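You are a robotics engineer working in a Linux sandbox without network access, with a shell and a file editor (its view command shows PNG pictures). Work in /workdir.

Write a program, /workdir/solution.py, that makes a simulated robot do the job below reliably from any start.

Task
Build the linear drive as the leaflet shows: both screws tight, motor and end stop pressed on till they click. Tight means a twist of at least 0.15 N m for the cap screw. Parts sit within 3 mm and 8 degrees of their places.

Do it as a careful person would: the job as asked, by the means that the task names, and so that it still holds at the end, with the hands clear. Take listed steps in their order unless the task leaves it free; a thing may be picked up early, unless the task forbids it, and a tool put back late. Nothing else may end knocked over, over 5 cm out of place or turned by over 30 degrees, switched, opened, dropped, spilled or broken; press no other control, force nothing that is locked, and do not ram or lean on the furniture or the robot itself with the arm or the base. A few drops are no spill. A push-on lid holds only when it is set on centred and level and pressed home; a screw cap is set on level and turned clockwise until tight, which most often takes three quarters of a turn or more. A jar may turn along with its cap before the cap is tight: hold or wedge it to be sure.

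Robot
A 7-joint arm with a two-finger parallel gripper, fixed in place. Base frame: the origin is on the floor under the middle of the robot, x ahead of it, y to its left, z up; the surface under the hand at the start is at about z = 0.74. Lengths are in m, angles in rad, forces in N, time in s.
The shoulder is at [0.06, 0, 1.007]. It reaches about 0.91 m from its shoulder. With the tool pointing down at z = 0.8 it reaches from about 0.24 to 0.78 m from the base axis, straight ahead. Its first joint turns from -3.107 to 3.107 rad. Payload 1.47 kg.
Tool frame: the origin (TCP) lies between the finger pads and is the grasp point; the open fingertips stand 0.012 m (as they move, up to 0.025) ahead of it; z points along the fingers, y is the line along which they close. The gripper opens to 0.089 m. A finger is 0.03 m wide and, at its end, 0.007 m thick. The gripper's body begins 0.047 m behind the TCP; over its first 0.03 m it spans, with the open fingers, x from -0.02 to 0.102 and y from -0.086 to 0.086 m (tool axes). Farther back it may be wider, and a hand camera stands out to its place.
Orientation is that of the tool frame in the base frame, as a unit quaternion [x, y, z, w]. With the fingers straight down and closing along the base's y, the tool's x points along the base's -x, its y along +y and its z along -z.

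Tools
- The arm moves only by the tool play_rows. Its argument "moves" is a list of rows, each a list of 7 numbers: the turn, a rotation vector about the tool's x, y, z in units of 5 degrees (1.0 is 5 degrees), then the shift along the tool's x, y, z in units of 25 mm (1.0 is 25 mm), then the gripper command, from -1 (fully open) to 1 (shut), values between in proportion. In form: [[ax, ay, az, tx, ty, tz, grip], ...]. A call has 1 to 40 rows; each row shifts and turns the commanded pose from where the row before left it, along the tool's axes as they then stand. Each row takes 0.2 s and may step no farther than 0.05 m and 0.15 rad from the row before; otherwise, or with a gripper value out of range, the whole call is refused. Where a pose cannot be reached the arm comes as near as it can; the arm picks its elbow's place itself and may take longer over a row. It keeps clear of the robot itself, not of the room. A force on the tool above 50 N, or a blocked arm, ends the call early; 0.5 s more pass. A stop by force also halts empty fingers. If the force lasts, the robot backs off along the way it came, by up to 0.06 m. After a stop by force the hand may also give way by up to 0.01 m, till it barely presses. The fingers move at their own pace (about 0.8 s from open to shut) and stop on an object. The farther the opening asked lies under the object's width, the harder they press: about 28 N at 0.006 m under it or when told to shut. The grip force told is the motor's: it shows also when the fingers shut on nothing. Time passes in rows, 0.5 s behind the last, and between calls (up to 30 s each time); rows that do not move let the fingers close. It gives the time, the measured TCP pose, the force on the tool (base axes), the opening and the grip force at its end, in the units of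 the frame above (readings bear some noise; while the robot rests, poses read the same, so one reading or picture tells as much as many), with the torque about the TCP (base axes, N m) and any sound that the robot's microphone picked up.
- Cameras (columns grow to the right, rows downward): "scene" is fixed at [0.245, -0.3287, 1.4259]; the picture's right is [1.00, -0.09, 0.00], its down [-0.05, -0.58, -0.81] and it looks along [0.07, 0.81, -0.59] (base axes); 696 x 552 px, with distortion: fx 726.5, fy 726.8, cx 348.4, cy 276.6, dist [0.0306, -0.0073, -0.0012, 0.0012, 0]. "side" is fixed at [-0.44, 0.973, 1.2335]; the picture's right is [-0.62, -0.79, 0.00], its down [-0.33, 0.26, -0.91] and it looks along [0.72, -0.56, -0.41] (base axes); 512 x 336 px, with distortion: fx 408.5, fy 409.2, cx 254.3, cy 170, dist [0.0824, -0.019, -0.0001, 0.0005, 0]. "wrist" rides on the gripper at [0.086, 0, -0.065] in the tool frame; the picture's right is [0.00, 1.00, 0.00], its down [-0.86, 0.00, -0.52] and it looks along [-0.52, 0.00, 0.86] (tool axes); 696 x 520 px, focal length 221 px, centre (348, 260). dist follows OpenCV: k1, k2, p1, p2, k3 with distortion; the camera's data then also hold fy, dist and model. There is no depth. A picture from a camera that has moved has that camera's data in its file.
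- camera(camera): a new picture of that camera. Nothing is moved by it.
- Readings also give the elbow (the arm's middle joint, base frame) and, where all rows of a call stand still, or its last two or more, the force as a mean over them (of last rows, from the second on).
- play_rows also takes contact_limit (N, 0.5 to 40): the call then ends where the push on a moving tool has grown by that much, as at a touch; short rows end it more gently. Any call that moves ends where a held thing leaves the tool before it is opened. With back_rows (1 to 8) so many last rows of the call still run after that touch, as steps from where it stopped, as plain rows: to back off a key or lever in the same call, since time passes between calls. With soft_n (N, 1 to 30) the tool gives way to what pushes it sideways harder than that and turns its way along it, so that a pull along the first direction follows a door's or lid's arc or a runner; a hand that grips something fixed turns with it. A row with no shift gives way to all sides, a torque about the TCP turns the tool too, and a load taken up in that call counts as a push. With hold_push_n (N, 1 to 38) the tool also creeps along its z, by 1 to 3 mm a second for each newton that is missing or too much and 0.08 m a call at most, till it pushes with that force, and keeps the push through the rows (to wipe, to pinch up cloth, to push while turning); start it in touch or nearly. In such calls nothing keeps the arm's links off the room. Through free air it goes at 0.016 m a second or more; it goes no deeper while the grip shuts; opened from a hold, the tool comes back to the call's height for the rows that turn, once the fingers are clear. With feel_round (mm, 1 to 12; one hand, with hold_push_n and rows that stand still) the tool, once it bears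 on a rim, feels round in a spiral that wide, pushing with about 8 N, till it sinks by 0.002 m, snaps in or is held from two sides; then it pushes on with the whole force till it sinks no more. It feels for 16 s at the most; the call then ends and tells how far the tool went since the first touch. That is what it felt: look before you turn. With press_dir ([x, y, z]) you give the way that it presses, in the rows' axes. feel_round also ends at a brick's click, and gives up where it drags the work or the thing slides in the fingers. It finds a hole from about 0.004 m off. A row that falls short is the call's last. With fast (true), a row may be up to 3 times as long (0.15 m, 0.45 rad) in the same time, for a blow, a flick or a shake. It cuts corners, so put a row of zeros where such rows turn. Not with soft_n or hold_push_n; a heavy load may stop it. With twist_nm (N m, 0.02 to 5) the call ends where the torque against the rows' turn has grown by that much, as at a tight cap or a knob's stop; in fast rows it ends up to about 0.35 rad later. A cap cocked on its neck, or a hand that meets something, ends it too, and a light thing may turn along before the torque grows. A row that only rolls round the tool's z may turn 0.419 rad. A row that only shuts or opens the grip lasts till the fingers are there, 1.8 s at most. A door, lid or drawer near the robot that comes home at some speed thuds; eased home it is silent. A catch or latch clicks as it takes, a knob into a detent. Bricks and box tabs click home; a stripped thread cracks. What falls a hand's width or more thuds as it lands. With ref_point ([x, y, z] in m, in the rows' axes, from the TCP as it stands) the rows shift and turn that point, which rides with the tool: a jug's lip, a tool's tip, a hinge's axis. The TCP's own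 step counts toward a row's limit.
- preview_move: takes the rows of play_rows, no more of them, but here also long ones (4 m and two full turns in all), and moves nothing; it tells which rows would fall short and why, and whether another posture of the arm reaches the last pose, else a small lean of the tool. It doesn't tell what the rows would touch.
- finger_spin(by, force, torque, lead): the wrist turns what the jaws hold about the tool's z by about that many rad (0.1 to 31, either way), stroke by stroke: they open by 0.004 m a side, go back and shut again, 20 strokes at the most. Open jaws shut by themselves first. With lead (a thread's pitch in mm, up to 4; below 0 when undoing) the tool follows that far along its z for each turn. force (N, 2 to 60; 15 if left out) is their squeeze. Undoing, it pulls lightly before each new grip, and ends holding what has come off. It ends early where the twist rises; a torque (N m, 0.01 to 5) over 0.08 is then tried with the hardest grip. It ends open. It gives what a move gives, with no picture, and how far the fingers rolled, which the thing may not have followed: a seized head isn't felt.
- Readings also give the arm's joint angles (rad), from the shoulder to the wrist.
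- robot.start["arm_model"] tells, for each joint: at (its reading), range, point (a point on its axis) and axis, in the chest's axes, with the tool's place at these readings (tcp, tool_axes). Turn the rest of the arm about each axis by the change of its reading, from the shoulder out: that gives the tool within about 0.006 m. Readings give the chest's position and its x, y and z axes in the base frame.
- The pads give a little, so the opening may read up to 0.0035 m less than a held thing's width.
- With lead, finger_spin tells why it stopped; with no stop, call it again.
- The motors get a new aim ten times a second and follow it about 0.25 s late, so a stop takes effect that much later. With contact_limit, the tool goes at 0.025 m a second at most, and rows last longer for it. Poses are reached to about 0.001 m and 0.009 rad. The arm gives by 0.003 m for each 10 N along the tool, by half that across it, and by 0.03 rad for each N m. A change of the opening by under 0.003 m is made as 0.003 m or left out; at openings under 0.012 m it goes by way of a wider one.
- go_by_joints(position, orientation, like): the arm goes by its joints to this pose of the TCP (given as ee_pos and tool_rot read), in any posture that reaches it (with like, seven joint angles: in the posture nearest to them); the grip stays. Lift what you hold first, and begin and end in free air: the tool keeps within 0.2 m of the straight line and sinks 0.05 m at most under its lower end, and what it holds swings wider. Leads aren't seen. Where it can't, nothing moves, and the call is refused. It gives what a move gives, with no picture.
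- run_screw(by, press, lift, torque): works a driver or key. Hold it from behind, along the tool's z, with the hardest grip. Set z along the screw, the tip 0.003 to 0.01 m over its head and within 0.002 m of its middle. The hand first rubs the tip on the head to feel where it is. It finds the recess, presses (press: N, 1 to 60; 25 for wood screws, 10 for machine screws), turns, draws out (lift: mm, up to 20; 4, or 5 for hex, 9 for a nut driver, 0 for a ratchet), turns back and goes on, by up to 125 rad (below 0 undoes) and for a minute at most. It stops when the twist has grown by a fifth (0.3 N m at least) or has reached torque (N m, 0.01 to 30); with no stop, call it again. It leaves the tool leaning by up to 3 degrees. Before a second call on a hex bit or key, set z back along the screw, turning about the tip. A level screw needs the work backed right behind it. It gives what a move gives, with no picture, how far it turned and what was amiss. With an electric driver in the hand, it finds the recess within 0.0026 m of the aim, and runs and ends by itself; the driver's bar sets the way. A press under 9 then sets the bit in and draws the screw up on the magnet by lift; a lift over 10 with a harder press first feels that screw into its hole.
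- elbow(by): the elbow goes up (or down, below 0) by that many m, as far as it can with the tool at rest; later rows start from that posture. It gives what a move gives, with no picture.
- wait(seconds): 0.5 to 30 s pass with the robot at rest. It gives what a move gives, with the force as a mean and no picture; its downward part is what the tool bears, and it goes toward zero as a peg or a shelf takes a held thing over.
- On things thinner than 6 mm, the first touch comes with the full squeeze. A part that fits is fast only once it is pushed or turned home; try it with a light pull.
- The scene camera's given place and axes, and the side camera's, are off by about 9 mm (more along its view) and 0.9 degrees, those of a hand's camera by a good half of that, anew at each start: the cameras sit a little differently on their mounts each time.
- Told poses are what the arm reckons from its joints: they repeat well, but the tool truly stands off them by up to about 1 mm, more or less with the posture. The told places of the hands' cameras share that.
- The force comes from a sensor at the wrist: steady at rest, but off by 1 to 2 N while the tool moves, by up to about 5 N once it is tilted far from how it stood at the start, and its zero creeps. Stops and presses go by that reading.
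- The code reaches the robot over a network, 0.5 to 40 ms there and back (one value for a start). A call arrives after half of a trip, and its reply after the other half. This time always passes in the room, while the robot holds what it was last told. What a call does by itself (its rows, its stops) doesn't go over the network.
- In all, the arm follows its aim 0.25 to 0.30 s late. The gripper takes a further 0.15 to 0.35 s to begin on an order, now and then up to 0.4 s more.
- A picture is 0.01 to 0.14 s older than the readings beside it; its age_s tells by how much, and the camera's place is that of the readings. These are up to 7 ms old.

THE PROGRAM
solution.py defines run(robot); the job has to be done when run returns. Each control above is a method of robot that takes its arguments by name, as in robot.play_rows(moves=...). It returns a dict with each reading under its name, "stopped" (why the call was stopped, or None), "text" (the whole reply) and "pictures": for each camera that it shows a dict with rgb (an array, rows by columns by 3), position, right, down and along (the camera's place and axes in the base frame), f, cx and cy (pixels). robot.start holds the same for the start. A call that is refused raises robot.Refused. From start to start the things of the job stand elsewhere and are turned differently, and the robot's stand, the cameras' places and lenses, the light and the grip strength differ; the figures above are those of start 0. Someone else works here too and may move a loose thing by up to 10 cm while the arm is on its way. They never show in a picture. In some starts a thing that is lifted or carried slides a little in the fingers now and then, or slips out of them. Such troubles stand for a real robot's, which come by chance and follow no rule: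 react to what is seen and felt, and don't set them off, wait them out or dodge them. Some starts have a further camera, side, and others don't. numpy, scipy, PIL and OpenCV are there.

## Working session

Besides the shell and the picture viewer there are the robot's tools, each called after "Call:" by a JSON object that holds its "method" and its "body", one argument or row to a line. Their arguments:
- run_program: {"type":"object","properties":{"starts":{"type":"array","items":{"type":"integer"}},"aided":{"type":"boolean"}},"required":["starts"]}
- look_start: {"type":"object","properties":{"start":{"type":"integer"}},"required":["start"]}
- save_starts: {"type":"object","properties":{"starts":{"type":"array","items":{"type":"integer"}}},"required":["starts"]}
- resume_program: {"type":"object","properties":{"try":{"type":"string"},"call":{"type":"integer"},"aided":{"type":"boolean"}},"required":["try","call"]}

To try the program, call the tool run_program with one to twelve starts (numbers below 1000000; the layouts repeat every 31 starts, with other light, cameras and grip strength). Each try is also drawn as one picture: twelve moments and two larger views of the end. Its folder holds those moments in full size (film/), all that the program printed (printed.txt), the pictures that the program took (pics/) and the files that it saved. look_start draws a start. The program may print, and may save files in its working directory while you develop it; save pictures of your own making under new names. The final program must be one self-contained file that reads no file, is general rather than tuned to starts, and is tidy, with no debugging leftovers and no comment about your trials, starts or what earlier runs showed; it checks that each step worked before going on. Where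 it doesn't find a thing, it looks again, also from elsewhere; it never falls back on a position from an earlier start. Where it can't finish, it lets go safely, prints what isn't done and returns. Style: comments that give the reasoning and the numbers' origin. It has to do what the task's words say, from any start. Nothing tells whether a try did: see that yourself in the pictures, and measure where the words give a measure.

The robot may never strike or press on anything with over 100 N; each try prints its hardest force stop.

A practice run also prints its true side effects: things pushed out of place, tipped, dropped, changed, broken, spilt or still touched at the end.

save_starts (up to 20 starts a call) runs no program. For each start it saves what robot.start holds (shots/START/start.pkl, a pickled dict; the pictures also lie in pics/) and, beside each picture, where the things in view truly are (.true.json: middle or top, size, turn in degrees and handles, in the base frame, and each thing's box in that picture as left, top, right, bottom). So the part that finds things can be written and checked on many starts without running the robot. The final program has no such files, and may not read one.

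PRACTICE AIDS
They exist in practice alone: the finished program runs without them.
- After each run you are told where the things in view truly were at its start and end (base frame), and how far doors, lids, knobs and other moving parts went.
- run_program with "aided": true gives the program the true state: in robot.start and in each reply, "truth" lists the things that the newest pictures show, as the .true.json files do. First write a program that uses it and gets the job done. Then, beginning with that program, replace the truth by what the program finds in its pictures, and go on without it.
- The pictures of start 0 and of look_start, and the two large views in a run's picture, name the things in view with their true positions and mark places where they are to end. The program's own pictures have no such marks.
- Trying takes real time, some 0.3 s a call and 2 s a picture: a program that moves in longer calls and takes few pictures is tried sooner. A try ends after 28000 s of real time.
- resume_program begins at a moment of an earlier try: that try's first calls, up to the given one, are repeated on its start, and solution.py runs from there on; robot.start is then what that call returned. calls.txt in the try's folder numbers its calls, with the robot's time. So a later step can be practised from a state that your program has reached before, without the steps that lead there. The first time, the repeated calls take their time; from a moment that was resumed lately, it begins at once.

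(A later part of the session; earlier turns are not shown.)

```bash
cd /workdir && ls && wc -l src/*.py
```

```text
__pycache__
a.txt
b.txt
build.py
cal0.npy
cal3.npy
cal6.npy
dev.py
dev0.py
e1.py
e2.py
e3.py
ed.py
fin.py
g1.py
g2.py
g3.py
g4.py
geo.pkl
geo.py
gf.py
h1.txt
h2.txt
holds.pkl
hv.py
leaf.pkl
lg.py
lm.py
m1.txt
mc1.txt
mc2.txt
mock.py
mont.py
p1.py
p2.py
p3.py
p4.py
p5.py
p6.py
picks.pkl
pics
rec.py
runs
scr.pkl
shots
skip.py
sol.py
solution.py
src
src_v1
src_v2
src_v3
src_v4
src_v5
st.py
start0
stop.py
t1.py
t10.py
t11.py
t12.py
t13.py
t14.py
t15.py
t16.py
t17.py
t18.py
t19.py
t2.py
t20.py
t21.py
t22.py
t23.py
t24.py
t25.py
t26.py
t27.py
t28.py
t29.py
t3.py
t30.py
t31.py
t32.py
t33.py
t34.py
t35.py
t36.py
t37.py
t38.py
t39.py
t4.py
t40.py
t41.py
t42.py
t43.py
t44.py
t45.py
t46.py
t47.py
t48.py
t49.py
t5.py
t50.py
t51.py
t52.py
t6.py
t60.py
t61.out
t61.py
t62.py
t63.py
t64.out
t64.py
t65.py
t65a.out
t65b.out
t66.py
t67.py
t68.py
t68a.out
t68b.out
t7.py
t8.py
t9.py
tp.py
v
vz.py
x1.py
x2.py
x3.py
x4.py
xf.py
xk.py
xo.py
y.py
    84 src/a_base.py
   130 src/b_arm.py
   238 src/c_shapes.py
   494 src/d_vision.py
   334 src/e_bench.py
   428 src/f_work.py
   362 src/g_job.py
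  2070 total
```

```bash
cd /workdir && cat src/d_vision.py
```

```text
# ---------------------------------------------------------------- pictures

# Colours as logarithms against the green bench, which takes out the light's colour and the exposure:
# red over green, blue over green, brightness.
COLOURS = {"bench": (0, 0, 0), "shade": (0.02, 0.01, -0.3), "light": (0.17, 0.11, 0.2), "grey": (0.17, 0.13, -0.3),
           "dark": (0.17, 0.13, -0.85), "dark in green light": (0.02, 0.03, -0.85), "blue": (-0.45, 0.63, -0.55),
           "pale blue": (-0.15, 0.45, -0.45), "green": (-0.5, -0.22, -0.3), "red": (0.96, 0.07, -0.67),
           "orange": (0.7, -0.22, -0.2), "yellow": (0.36, -0.85, 0.12), "brass": (0.42, -0.48, -0.3),
           "dull brass": (0.17, -0.22, -0.55)}
HIDDEN, EXPLAINED = len(COLOURS), len(COLOURS) + 1              # labels of pixels that tell nothing
# How well each colour suits a paint, from 0 to 1: metal glints and mirrors the bench, and paint is darker in shade.
LOOKS = {"steel": {"light": 1, "grey": 1, "dark": 1, "dark in green light": 1, "shade": 0.25},
         "light": {"light": 1, "grey": 1}, "dark": {"dark": 1, "dark in green light": 1, "grey": 0.4, "shade": 0.25},
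         "brass": {"brass": 1, "yellow": 1, "dull brass": 1, "light": 0.5, "grey": 0.4},
         "yellow": {"yellow": 1, "brass": 0.9, "dull brass": 0.6}, "orange": {"orange": 1, "red": 0.8},
         "red": {"red": 1, "orange": 0.6}, "blue": {"blue": 1, "pale blue": 1}, "green": {"green": 1},
         "print": dict.fromkeys(list(COLOURS)[2:], 1)}


def looks(paint):
    return np.array([LOOKS[paint].get(colour, 0) for colour in COLOURS] + [0, 0])


def camera_pose(picture):
    return pose(picture["position"], turn_of(np.c_[picture["right"], picture["down"], picture["along"]]))


class Shot:
    """A picture with the pose of its camera (x right, y down, z along), which is carrier times mount."""

    def __init__(self, picture, carrier, mount, hand=()):
        self.carrier, self.mount, self.hand = carrier, mount, list(hand)
        self.focal, self.centre = picture["f"], np.array([picture["cx"], picture["cy"]])
        self.image = cv2.GaussianBlur(picture["rgb"].astype(np.float32), (0, 0), 0.6)
        self.bounds = np.array(self.image.shape[1::-1]) - 1

    @property
    def camera(self):
        return self.carrier @ self.mount

    def project(self, points, camera=None):
        local = apply(inv(self.camera if camera is None else camera), points)
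        return local[..., :2] / np.maximum(local[..., 2:], 5 * MM) * self.focal + self.centre

    def mask(self, things, margin, paint=None):
        """The pixels that these things cover, or their parts of one paint, and so many pixels round them."""
        covered = np.zeros(self.image.shape[:2], np.uint8)
        solids = [(apply(thing.pose, hull), its) for thing in things
                  for hull, its in zip(thing.shape.hulls, thing.shape.paints)]
        for points, its in sorted(solids, key=lambda solid: round(solid[0][:, 2].max(), 3)):    # high ones hide low
            points = points[apply(inv(self.camera), points)[:, 2] > 8 * MM]
            if len(points):
                corners = cv2.convexHull(np.int32(self.project(points).round()))
                cv2.fillConvexPoly(covered, corners, int(paint in (None, its)))
        return cv2.dilate(covered, np.ones((2 * margin + 1,) * 2)) > 0

    def labels(self):
        """For each pixel the number of the nearest of the COLOURS; HIDDEN on the hand and the picture's border."""
        red, green, blue = np.log(self.image + 8).transpose(2, 0, 1)
        colour = np.stack([red - green, blue - green, green], -1)
        greenness = -colour[..., 0] - colour[..., 1]
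        bench = colour[(greenness > 0.2) & (greenness < 0.6)]
        colour = (colour - np.median(bench if len(bench) else colour.reshape(-1, 3), 0)) * [1, 1, 0.25]
        known = np.array(list(COLOURS.values())) * [1, 1, 0.25]
        labels = np.argmax(colour @ known.T - (known ** 2).sum(1) / 2, -1).astype(np.uint8)
        labels[self.mask(self.hand, 4)] = labels[[0, -1]] = labels[:, [0, -1]] = HIDDEN
        return labels

    def unexplained(self, shape, things):
        """The labels, but EXPLAINED where a colour of this shape may just as well come from a known thing."""
        labels, own = self.labels.copy(), np.max([looks(paint) for paint in shape.paints], 0)
        for paint in {paint for thing in things for paint in thing.shape.paints}:
            shared = (own > 0.3) & (looks(paint) > 0.3)
            if shared.any():
                labels[self.mask(things, 8 if paint == "print" else 1, paint) & shared[self.labels]] = EXPLAINED
        return labels

    def look_up(self, points, image=None):
        """The labels where these points lie in the picture, or the values of another image there."""
        x, y = np.moveaxis(np.int32(np.clip(self.project(points) + 0.5, 0, self.bounds)), -1, 0)
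        return (self.labels if image is None else image)[y, x]

    def sees(self, points, things):
        """Which of the points lie in the picture with nothing before them."""
        pixels = self.project(points)
        seen = ((pixels > 6) & (pixels < self.bounds - 6)).all(1)
        steps = 0.003 * 1.12 ** np.arange(50)                    # shares of the way to the camera, fine at first
        sight = points[seen, None] + steps[:, None] * (self.camera[:3, 3] - points[seen, None])
        sight = sight.reshape(-1, 3)
        hidden = (distance(things, sight, MM) < -0.02 * MM) | (distance(self.hand, sight, 2 * MM) < MM)
        seen[seen] = ~hidden.reshape(-1, len(steps)).any(1)
        return seen

    def slopes(self, pixels, normals, offsets):
        """How sharply the colour changes across each edge point, at these offsets along its normal."""
        spots = pixels[:, None] + offsets[:, None] * normals[:, None]
        change = 0
        for along in (-0.8, 0.0, 0.8):
            for across in (-0.6, 0.6):
                where = np.float32(spots + (across * normals + along * normals[:, ::-1] * [1, -1])[:, None])
                change = change + np.sign(across) * cv2.remap(self.image, where, None, cv2.INTER_CUBIC)
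        return norm(change, axis=2) / 3


class Edges:
    """The edge points of a thing that one shot shows, and where in the picture they are found."""

    def __init__(self, shot, thing, others):
        self.shot = shot
        points, along = thing.shape.edges(apply(inv(thing.pose), shot.camera[:3, 3]))
        seen = shot.sees(apply(thing.pose, points), [thing, *others])
        self.points, self.along = points[seen], along[seen]
        self.normals = self.lay(thing.pose)[1]

    def lay(self, where):
        pixels = self.shot.project(apply(where, self.points))
        along = self.shot.project(apply(where, self.points + 0.1 * MM * self.along)) - pixels
        return pixels, unit(along)[:, ::-1] * [1, -1]

    def measure(self, where, reach):
        """Look for the sharpest change within reach pixels across each point; near ones are preferred."""
        pixels, self.normals = self.lay(where)
        offsets = np.arange(-reach, reach + 0.01, 0.25)
        slopes = self.shot.slopes(pixels, self.normals, offsets)
        tops = (slopes[:, 1:-1] >= slopes[:, :-2]) & (slopes[:, 1:-1] >= slopes[:, 2:])
        best = np.argmax(tops * slopes[:, 1:-1] * np.exp(-(offsets[1:-1] / reach) ** 2), 1)
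        rows = np.arange(len(best))
        before, top, after = (slopes[rows, best + k] for k in range(3))
        self.offsets = offsets[best + 1] + 0.125 * (before - after) / np.minimum(before - 2 * top + after, -1e-3)
        self.weights = tops[rows, best] * np.clip((top - 5) / 15, 0, 1)      # grain alone gives slopes up to 5
        self.found = pixels + np.clip(self.offsets, -reach, reach)[:, None] * self.normals

    def misses(self, where, mount=None):
        camera = None if mount is None else self.shot.carrier @ mount
        pixels = self.shot.project(apply(where, self.points), camera)
        return ((pixels - self.found) * self.normals).sum(1) * self.weights

    def scores(self, places):
        """For a stack of poses, how much edge of the right direction lies under the points."""
        pixels = np.float32(self.shot.project(apply(places, self.points)))
        normals = np.float32(self.normals)
        ahead, behind = (cv2.remap(self.shot.image, pixels + k * normals, None, cv2.INTER_LINEAR) for k in (1, -1))
        return np.tanh(norm(ahead - behind, axis=2) / 40).sum(1)


class Likeness(Edges):
    """The edges of a held thing just where the hand's camera showed them, so that errors of the shape cancel."""

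    def __init__(self, shot, thing, others):
        super().__init__(shot, thing, others)
        self.swings = np.zeros(1) if thing.name == "key" else np.arange(-20, 21) * MM / 2
        if len(self.points):
            self.measure(thing.pose, 2.5)
            back, clear = inv(thing.pose) @ shot.camera, self.weights > 0.1
            depth = apply(inv(back), self.points)[:, 2:]
            self.points = apply(back, np.c_[(self.found - shot.centre) / shot.focal * depth, depth])[clear]
            self.along, self.normals = self.along[clear], self.normals[clear]

    def follow(self, hold, shot):
        """The thing's pose in the hand now, if it has clearly slid (by up to 3 cm) or swung from hold; else hold.

        One picture hardly shows a move along the line of sight, so only what weight can do is allowed for. A swing
        of the key doesn't show, as its handle hides its shaft.
        """
        if len(self.points) < 10:
            return hold
        self.shot, across = shot, shot.carrier[:3, 1]
        up = unit(UP - across * across[2])
        pivot = pose(apply(shot.carrier, (0, 0, 0.015)), turn_of(np.c_[up, np.cross(across, up), across]))
        lever = max(norm(apply(hold, self.points), axis=1).max(), 0.04)
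        by = grid(np.r_[-120:-40:2, -40:21] * MM / 4, [0], [0], [0], [0], self.swings / lever)
        poses = pivot @ pose(by[:, :3], by[:, 3:]) @ inv(pivot) @ shot.carrier @ hold
        far = abs(by[:, 0]) + abs(by[:, 5]) * lever
        scores = self.scores(poses) / len(self.points) - 6 * far - 4 * abs(by[:, 5]) * lever
        clearly = scores.max() > scores[far < 0.6 * MM].max() + 0.05
        return inv(shot.carrier) @ poses[scores.argmax()] if clearly else hold


def grid(*spans):
    return np.stack(np.meshgrid(*spans, indexing="ij"), -1).reshape(-1, len(spans))


def fit(thing, shots, others=(), slide=0.0, turn=0.0, free=(1, 1, 0, 0, 0, 1), pivot=None):
    """Move a thing till its edges lie on the pictures' edges. Tells the share of them that do, and their number.

    free names the shifts and turns to adjust, in the frame pivot (else the base's axes at the thing's middle).
    First the thing is tried on a grid: up to slide along that frame's x and y, and up to turn about its z.
    """
    pivot = pose(thing.middle) if pivot is None else pivot
    free = np.array(free, bool)

    def moved(by):
        return pivot @ pose(by[..., :3], by[..., 3:]) @ inv(pivot) @ start

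    def edges():
        return [e for e in (Edges(shot, thing, others) for shot in shots) if len(e.points) > 5]

    start = thing.pose
    seen = edges()
    if seen and slide:
        pixel = min(norm(e.shot.camera[:3, 3] - thing.middle) / e.shot.focal for e in seen)
        shifts = np.linspace(-slide, slide, 2 * int(np.ceil(slide / pixel / 1.2)) + 1)
        tries = []
        for angle in np.linspace(-turn, turn, 2 * int(np.ceil(turn * thing.shape.size / pixel / 3)) + 1):
            places = moved(grid(shifts, shifts, [0], [0], [0], [angle]))
            score = sum(e.scores(places) for e in seen)
            tries.append((score.max(), places[score.argmax()]))
        thing.pose = start = max(tries, key=lambda pair: pair[0])[1]
        seen = edges()
    if not seen:
        return 0.0, 0

    def misses(values):
        by[free] = values * np.repeat([MM, 2 * MM / thing.shape.size], 3)[free]
        where = moved(by)
        return np.concatenate([e.misses(where) for e in seen] + [values / 10])

    by, values = np.zeros(6), np.zeros(free.sum())
    for reach in (2.5, 2, 1.5, 1.5):
        for e in seen:
            e.measure(thing.pose, reach)
        values = least_squares(misses, values, loss="cauchy", f_scale=reach / 4, max_nfev=8).x
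        misses(values)
        thing.pose = moved(by)
    on_edge = np.concatenate([e.weights * (abs(e.offsets) < 0.8) for e in seen])
    return on_edge.mean(), len(on_edge)


def calibrate(housing, shots, others, slide):
    """Find the camera's true mount: the one with which all shots show the housing in the same place."""
    seen = []
    for shot in shots:
        alone = Thing("housing", housing.pose)
        share, count = fit(alone, [shot], others, slide, slide * 3, free=(1, 1, 1, 0, 0, 1))
        if share > 0.45 and count > 120:
            seen.append(Edges(shot, alone, others))
            seen[-1].measure(alone.pose, 1.5)
    if len(seen) < 4:
        raise Trouble("too few pictures show the housing")
    start, mount = housing.pose, shots[0].mount

    def moved(x):
        return start @ pose([*x[:2] * MM, 0], UP * x[2] * MM), mount @ pose(x[3:6] * MM, x[6:] * MM)

    def misses(x):
        where, mounted = moved(x)
        return np.concatenate([e.misses(where, mounted) for e in seen] + [x / 10])

    values = np.zeros(9)
    for scale in (3, 0.5, 0.4, 0.4):
        values = least_squares(misses, values, loss="cauchy", f_scale=scale).x
        housing.pose, found = moved(values)
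        for shot in shots:
            shot.mount = found
        for e in seen:
            e.measure(housing.pose, 1.5)
    return found


def seam(shot, centre):
    """How far the seam of the closed half nuts is turned from the x axis of their frame; 0 if it doesn't show."""
    angles = np.arange(-40, 40.1, 0.5) * DEG
    side = np.sign(apply(inv(centre), shot.camera[:3, 3])[0])
    wall = apply(centre, (14.9 * side * heading(angles)[:, None] + np.outer(np.arange(3, 22), UP)) * MM)
    red = cv2.remap(shot.image[..., 0], np.float32(shot.project(wall)), None, cv2.INTER_LINEAR)
    line = abs(2 * red[5:-5] - red[:-10] - red[10:]).mean(1)    # a hairline, dark or bright, on a smooth wall
    likely = line * np.exp(-(angles[5:-5] / 0.3) ** 2)          # farther out, it is rather a glint
    return angles[5 + np.argmax(likely)] if likely.max() > 2.5 * np.median(line) else 0.0


# ---------------------------------------------------------------- finding things

SURE = 1.15                         # a score that chance matches don't reach
REVERSIBLE = ("black bearing", "orange bearing", "ring")


@functools.cache
def swatches(shape, sight):
    """Spots on a shape and beside it as seen from a direction, and what each label there says for or against it."""
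    gap = np.clip(shape.width / 8, 1.5 * MM, 8 * MM)
    ray = np.linspace(-1, 1, 41)[:, None] * shape.size * unit(np.array(sight))

    def some(points, offsets, clear):
        points = points[np.random.default_rng(0).permutation(len(points))[:200]]
        room = shape.distance((points[:, None] + offsets).reshape(-1, 3)).reshape(len(points), -1).min(1)
        return points[room > clear][:40]

    on, beside = some(shape.skin(gap, -0.5 * MM), ray[22:], -MM), some(shape.skin(gap, 1.5 * gap), ray, gap)
    paints = np.array([looks(paint) for paint in shape.paint(on)])
    votes = np.vstack([(paints - 0.5) / len(on), np.tile(0.5 - (paints > 0.5).any(0), (len(beside), 1)) / len(beside)])
    votes[:, HIDDEN:] = 0
    votes[len(on):, EXPLAINED] = 0.4 / len(beside)
    return np.vstack([on, beside]), votes


def period_of(thing):
    return thing.shape.period if abs(thing.pose[2, 2]) > 0.999 else 2 * np.pi


def stances(name, tilts=(0,)):
    """The ways a thing is turned when it is tipped by one of these angles."""
    found = []
    for tilt in tilts:
        thing = Thing(name, pose(turn=(tilt * DEG, 0, 0)))
        step = min(20 * DEG, 1.5 * thing.shape.width / thing.shape.size)
        found += [upright((0, 0, 0), yaw) @ thing.pose for yaw in np.arange(0, period_of(thing) + 1e-6, step)]
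    return found


def tumbles(name):
    """All the ways a thing may be turned after a fall: its z points everywhere, and it is spun about that."""
    shape = SHAPES[name]
    step = 22.5 * DEG if shape.size < 0.1 else np.clip(shape.width / shape.size, 9 * DEG, 15 * DEG)
    spins = upright((0, 0, 0), np.arange(0, shape.period, 30 * DEG) if shape.period > 1 else [0])
    return [tool_pose((0, 0, 0), yaw, np.pi - tilt) @ spin for tilt in np.arange(0, np.pi + 0.01, step)
            for yaw in np.linspace(0, 2 * np.pi, int(2 * np.pi * np.sin(tilt) / step) + 1, endpoint=False)
            for spin in spins]


def overlaps(thing, others):
    points = apply(thing.pose, thing.shape.skin(thing.shape.width / 5, -0.5 * MM))
    return (distance(others, points, MM) < -MM).mean() > 0.15 or any(
        other.name == thing.name and norm(other.middle - thing.middle) < 0.01 for other in others)


def settle(thing, shots, others, slide=4 * MM, spin=False):
    """Fit a roughly placed thing to the three nearest shots that show it. With spin, every yaw is tried."""
    shape, period = thing.shape, period_of(thing)
    shots = [s for s in shots if (s.look_up(apply(thing.pose, shape.hulls[0])) != HIDDEN).mean() > 0.4]
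    shots = sorted(shots, key=lambda shot: norm(shot.camera[:3, 3] - thing.middle))[:3]
    tries = []
    for yaw in np.arange(0, period, np.pi if shape.size > 0.1 else np.pi / 6) if spin and period else (0,):
        trial = Thing(thing.name, upright(thing.middle, yaw) @ pose(-thing.middle) @ thing.pose)
        share, count = fit(trial, shots, others, slide, min(period / 2, 15 * DEG), free=(1, 1, 0, 0, 0, period > 0))
        tries.append((share * count / (count + 10), trial.pose))
    share, thing.pose = max(tries, key=lambda pair: pair[0])
    return share


def bench_top(shots, centre):
    """The corners of the bench top: the hull of the widest patch of its plane that most shots show in its colour."""
    span = np.arange(-0.8, 0.8, 0.008)
    places = grid(span, span, [0]) + [*centre[:2], TABLE]
    labels = np.array([shot.look_up(places) for shot in shots])
    green = np.uint8((labels == 0).sum(0) > 0.6 * (labels != HIDDEN).sum(0)).reshape(len(span), -1)
    patches = cv2.connectedComponents(cv2.morphologyEx(green, cv2.MORPH_OPEN, np.ones((3, 3))))[1].ravel()
    return ConvexHull(places[patches == np.argmax(np.bincount(patches)[1:]) + 1, :2])


def inside(top, places):
    """How far places lie within the bench top's edge."""
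    return -(places[..., :2] @ top.equations[:, :2].T + top.equations[:, 2]).max(-1)


class Search:
    """Looks for a thing within radius of a centre, in some shots, among the known things and on the bench top."""

    def __init__(self, name, shots, others, centre, radius, top=None):
        self.name, self.shape, self.shots, self.others = name, SHAPES[name], shots, others
        self.centre, self.radius, self.top = np.array(centre), radius, top
        self.labels = [shot.unexplained(self.shape, others) for shot in shots]
        self.relief = np.full((900, 900), TABLE)                # what a thing may rest on, in cells of 2.5 mm
        for other in others:
            if other.shape.high[2] < 0.09:
                points = apply(other.pose, other.shape.skin(2 * MM, -0.3 * MM))
                np.maximum.at(self.relief, self.cells(points), points[:, 2] + 0.3 * MM)

    def cells(self, points):
        return tuple(np.moveaxis(np.int32(np.clip((points - self.centre)[..., :2] / (2.5 * MM) + 450, 0, 899)), -1, 0))

    def rested(self, turn, places):
        """The thing turned like this with its middle over each place, let down till it touches."""
        turn = turn @ pose(-self.shape.middle)
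        points = apply(turn, self.shape.skin(self.shape.width / 4, -MM))
        height = (self.relief[self.cells(places[:, None] + points)] - points[:, 2]).max(1) + MM
        height = np.maximum(height, TABLE - apply(turn, np.vstack(self.shape.hulls))[:, 2].min())
        return shifted(turn, np.c_[places[:, :2], height])

    def colours(self, poses, weights=None):
        """How well the colours fit at a stack of like poses, up to 1: its paint on it, none of its paints round it."""
        total, weight = 0, 0.1
        for i, (shot, labels) in enumerate(zip(self.shots, self.labels)):
            away = shot.camera[:3, 3] - apply(poses, self.shape.middle[None])[:, 0]
            sight = (unit(away.mean(0)) if self.radius < 0.1 else UP) @ poses[0, :3, :3]
            points, votes = swatches(self.shape, tuple(np.round(sight * 2.5) + 0.0))
            labels = shot.look_up(apply(poses, points), labels)
            share = (labels != HIDDEN).mean(1) ** 4 * 0.3 / norm(away, axis=1) * (1 if weights is None else weights[i])
            total, weight = total + votes[np.arange(len(points)), labels].sum(1) * share, weight + share
        return total / weight

    def places(self):
        """Places worth trying, and for each how much every shot's word counts: little if something stands before it.

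        They are where the shots show much of the thing's paint that nothing else accounts for, but not only that.
        """
        shape, step = self.shape, np.clip(self.shape.width / 7, 2.5 * MM, 0.012)
        span = np.arange(-self.radius, self.radius, step)
        places = grid(span, span, [0])
        places = places[norm(places, axis=1) < self.radius] + self.centre
        places = places[inside(self.top, places) > 0] if self.top else places
        places[:, 2] = self.relief[self.cells(places)] + min(shape.width / 2, shape.middle[2])
        if len(places) > 400:
            own, votes, voters = np.max([looks(paint) for paint in shape.paints], 0) > 0.5, 0, 0.1
            for shot, labels in zip(self.shots, self.labels):
                size = int(0.8 * shape.width * shot.focal / (shot.camera[2, 3] - TABLE)) + 1
                near, wide = (shot.look_up(places, cv2.blur(np.float32(own[labels]), (k, k))) for k in (size, 4 * size))
                seen = shot.look_up(places) != HIDDEN
                votes, voters = votes + seen * near * (1.2 - wide), voters + seen
            best = np.argsort(-votes / (voters + 0.5))[:1500]
            places = places[best[votes[best] > 0.3 * np.median(votes[best[:30]])]]
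        return places, np.array([0.15 + 0.85 * shot.sees(places, self.others) for shot in self.shots])

    def guesses(self, turns, count, apart):
        """The likeliest poses by colour alone, the best first; their axes lie that far apart somewhere."""
        places, weights = self.places()
        found, chosen = [], []
        for turn in turns if len(places) else ():
            poses = self.rested(turn, places)
            scores = self.colours(poses, weights)
            found += [(scores[i], poses[i]) for i in np.argsort(-scores)[:3000 // len(turns) + 1]]
        ends = np.array([[0, 0, self.shape.low[2]], [0, 0, self.shape.high[2]]])
        for score, where in sorted(found, key=lambda pair: -pair[0])[:2000]:
            if len(chosen) == count or score < max(0.1, 0.55 * chosen[0][0] if chosen else 0):
                break
            gaps = [norm(apply(where, ends) - apply(other.pose, ends[::way]), axis=1).max()
                    for _, other in chosen for way in (1, -1)]
            if min(gaps, default=1) > apart and not overlaps(Thing(self.name, where), self.others):
                chosen.append((score, Thing(self.name, where)))
        return chosen

    def roughly(self, turns=None):
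        """Matches with the thing upright or in one of these stances, the best first; colours and edges score 1 each."""
        found, size = [], self.shape.size
        for colour, thing in self.guesses(turns or stances(self.name), 6, np.clip(size, 0.02, 0.05)):
            plate = 0.1 < size < 0.3 and thing.upright          # colours don't tell its two ends apart
            share = settle(thing, self.shots, self.others, max(4 * MM, size / 12), plate)
            if not overlaps(thing, self.others):
                found.append((colour + share, thing))
        return sorted(found, key=lambda pair: -pair[0])

    def polish(self, thing):
        """Shake a guess, keep the shakes that fit colours and edges best, and so on; then lay it on the edges."""
        shape, dice, start = self.shape, np.random.default_rng(0), thing.pose @ pose(self.shape.middle)
        shift = np.clip(shape.width / 12, 1.5 * MM, 4 * MM) + (shape.high - shape.low - shape.width).clip(0) / 12
        mean, spread = np.zeros(6), np.diag(np.r_[shift, np.full(3, 7 * DEG)] ** 2)
        for _ in range(14 if shape.size > 0.1 else 6):
            edges = [e for e in (Edges(shot, thing, self.others) for shot in self.shots) if len(e.points) > 5]
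            shakes = np.vstack([mean, dice.multivariate_normal(mean, spread, 300)])
            poses = start @ pose(shakes[:, :3], shakes[:, 3:]) @ pose(-shape.middle)
            scores = self.colours(poses) + sum(e.scores(poses) / len(e.points) for e in edges) / len(self.shots)
            sunk = np.maximum(TABLE - MM - apply(poses, np.vstack(shape.hulls))[..., 2].min(1), 0)
            best = shakes[np.argsort(30 * sunk - scores)[:20]]
            mean, spread = best.mean(0), 0.25 * spread + 0.75 * (best - mean).T @ (best - mean) / 20
            thing.pose = start @ pose(mean[:3], mean[3:]) @ pose(-shape.middle)
        return fit(thing, self.shots, self.others, free=(1,) * 6)

    def judge(self, thing, share, count):
        """A fit's rank and its score. Of two like fits, the one that accounts for more edges ranks higher."""
        score = share + self.colours(thing.pose[None])[0]
        possible = thing.bottom > TABLE - 4 * MM and not overlaps(thing, self.others)
        return (score + 0.3 * np.log1p(share * count)) * possible, score * possible, thing

    def closely(self, hint):
        """The best match in near shots and its score, however the thing is turned; hint is a pose that it may have."""
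        shape, found = self.shape, []
        for where in [hint] + [t.pose for _, t in self.guesses(tumbles(self.name), 8, shape.width / 4)]:
            for thing in Thing(self.name, where), Thing(self.name, where @ shape.flip):
                found.append(self.judge(thing, *self.polish(thing)))
        twin = Thing(self.name, max(found, key=lambda match: match[0])[2].pose @ shape.flip)
        found.append(self.judge(twin, *fit(twin, self.shots, self.others, free=(1,) * 6)))     # a chamfer may be all
        rank, score, thing = max(found, key=lambda match: match[0])
        if self.name in REVERSIBLE and thing.pose[2, 2] < 0 or self.name == "spindle" and self.wrong_end(thing):
            thing.pose = thing.pose @ shape.flip
        if abs(thing.pose[2, 2]) > 0.96:                        # nearly level is level, unless it lies on something
            level = pose(thing.middle, np.cross(thing.pose[:3, 2], UP) * np.sign(thing.pose[2, 2]))
            level = Thing(self.name, level @ pose(-thing.middle) @ thing.pose)
            level = self.judge(level, *fit(level, self.shots, self.others, free=(1, 1, 1, 0, 0, shape.period > 0)))
            even = np.ptp(self.relief[self.cells(apply(thing.pose, shape.hulls[0]))]) < MM
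            if level[0] > rank - (0.3 if even or abs(thing.pose[2, 2]) > 0.997 else 0.04):
                _, score, thing = level
        ground = self.rested(pose(turn=turn_of(thing.pose)), thing.middle[None])[0]
        near = abs(ground[2, 3] - thing.pose[2, 3]) < 2.5 * MM
        thing.pose = ground if near else shifted(thing.pose, UP * max(TABLE - thing.bottom, 0))
        return score, thing

    def wrong_end(self, spindle):
        """The spindle's ends have much the same outline, but only the upper one shows the thread's stripes."""
        axis = apply(spindle.pose, np.outer(np.r_[15:58, 122:165] * MM, UP))
        stripes = sum(abs(np.diff(shot.look_up(axis, shot.image)[:, 1].reshape(2, -1))).clip(0, 30).sum(1)
                      for shot in self.shots if (shot.look_up(axis) != HIDDEN).all())
        return np.any(stripes) and stripes[0] > 1.3 * stripes[1]
```

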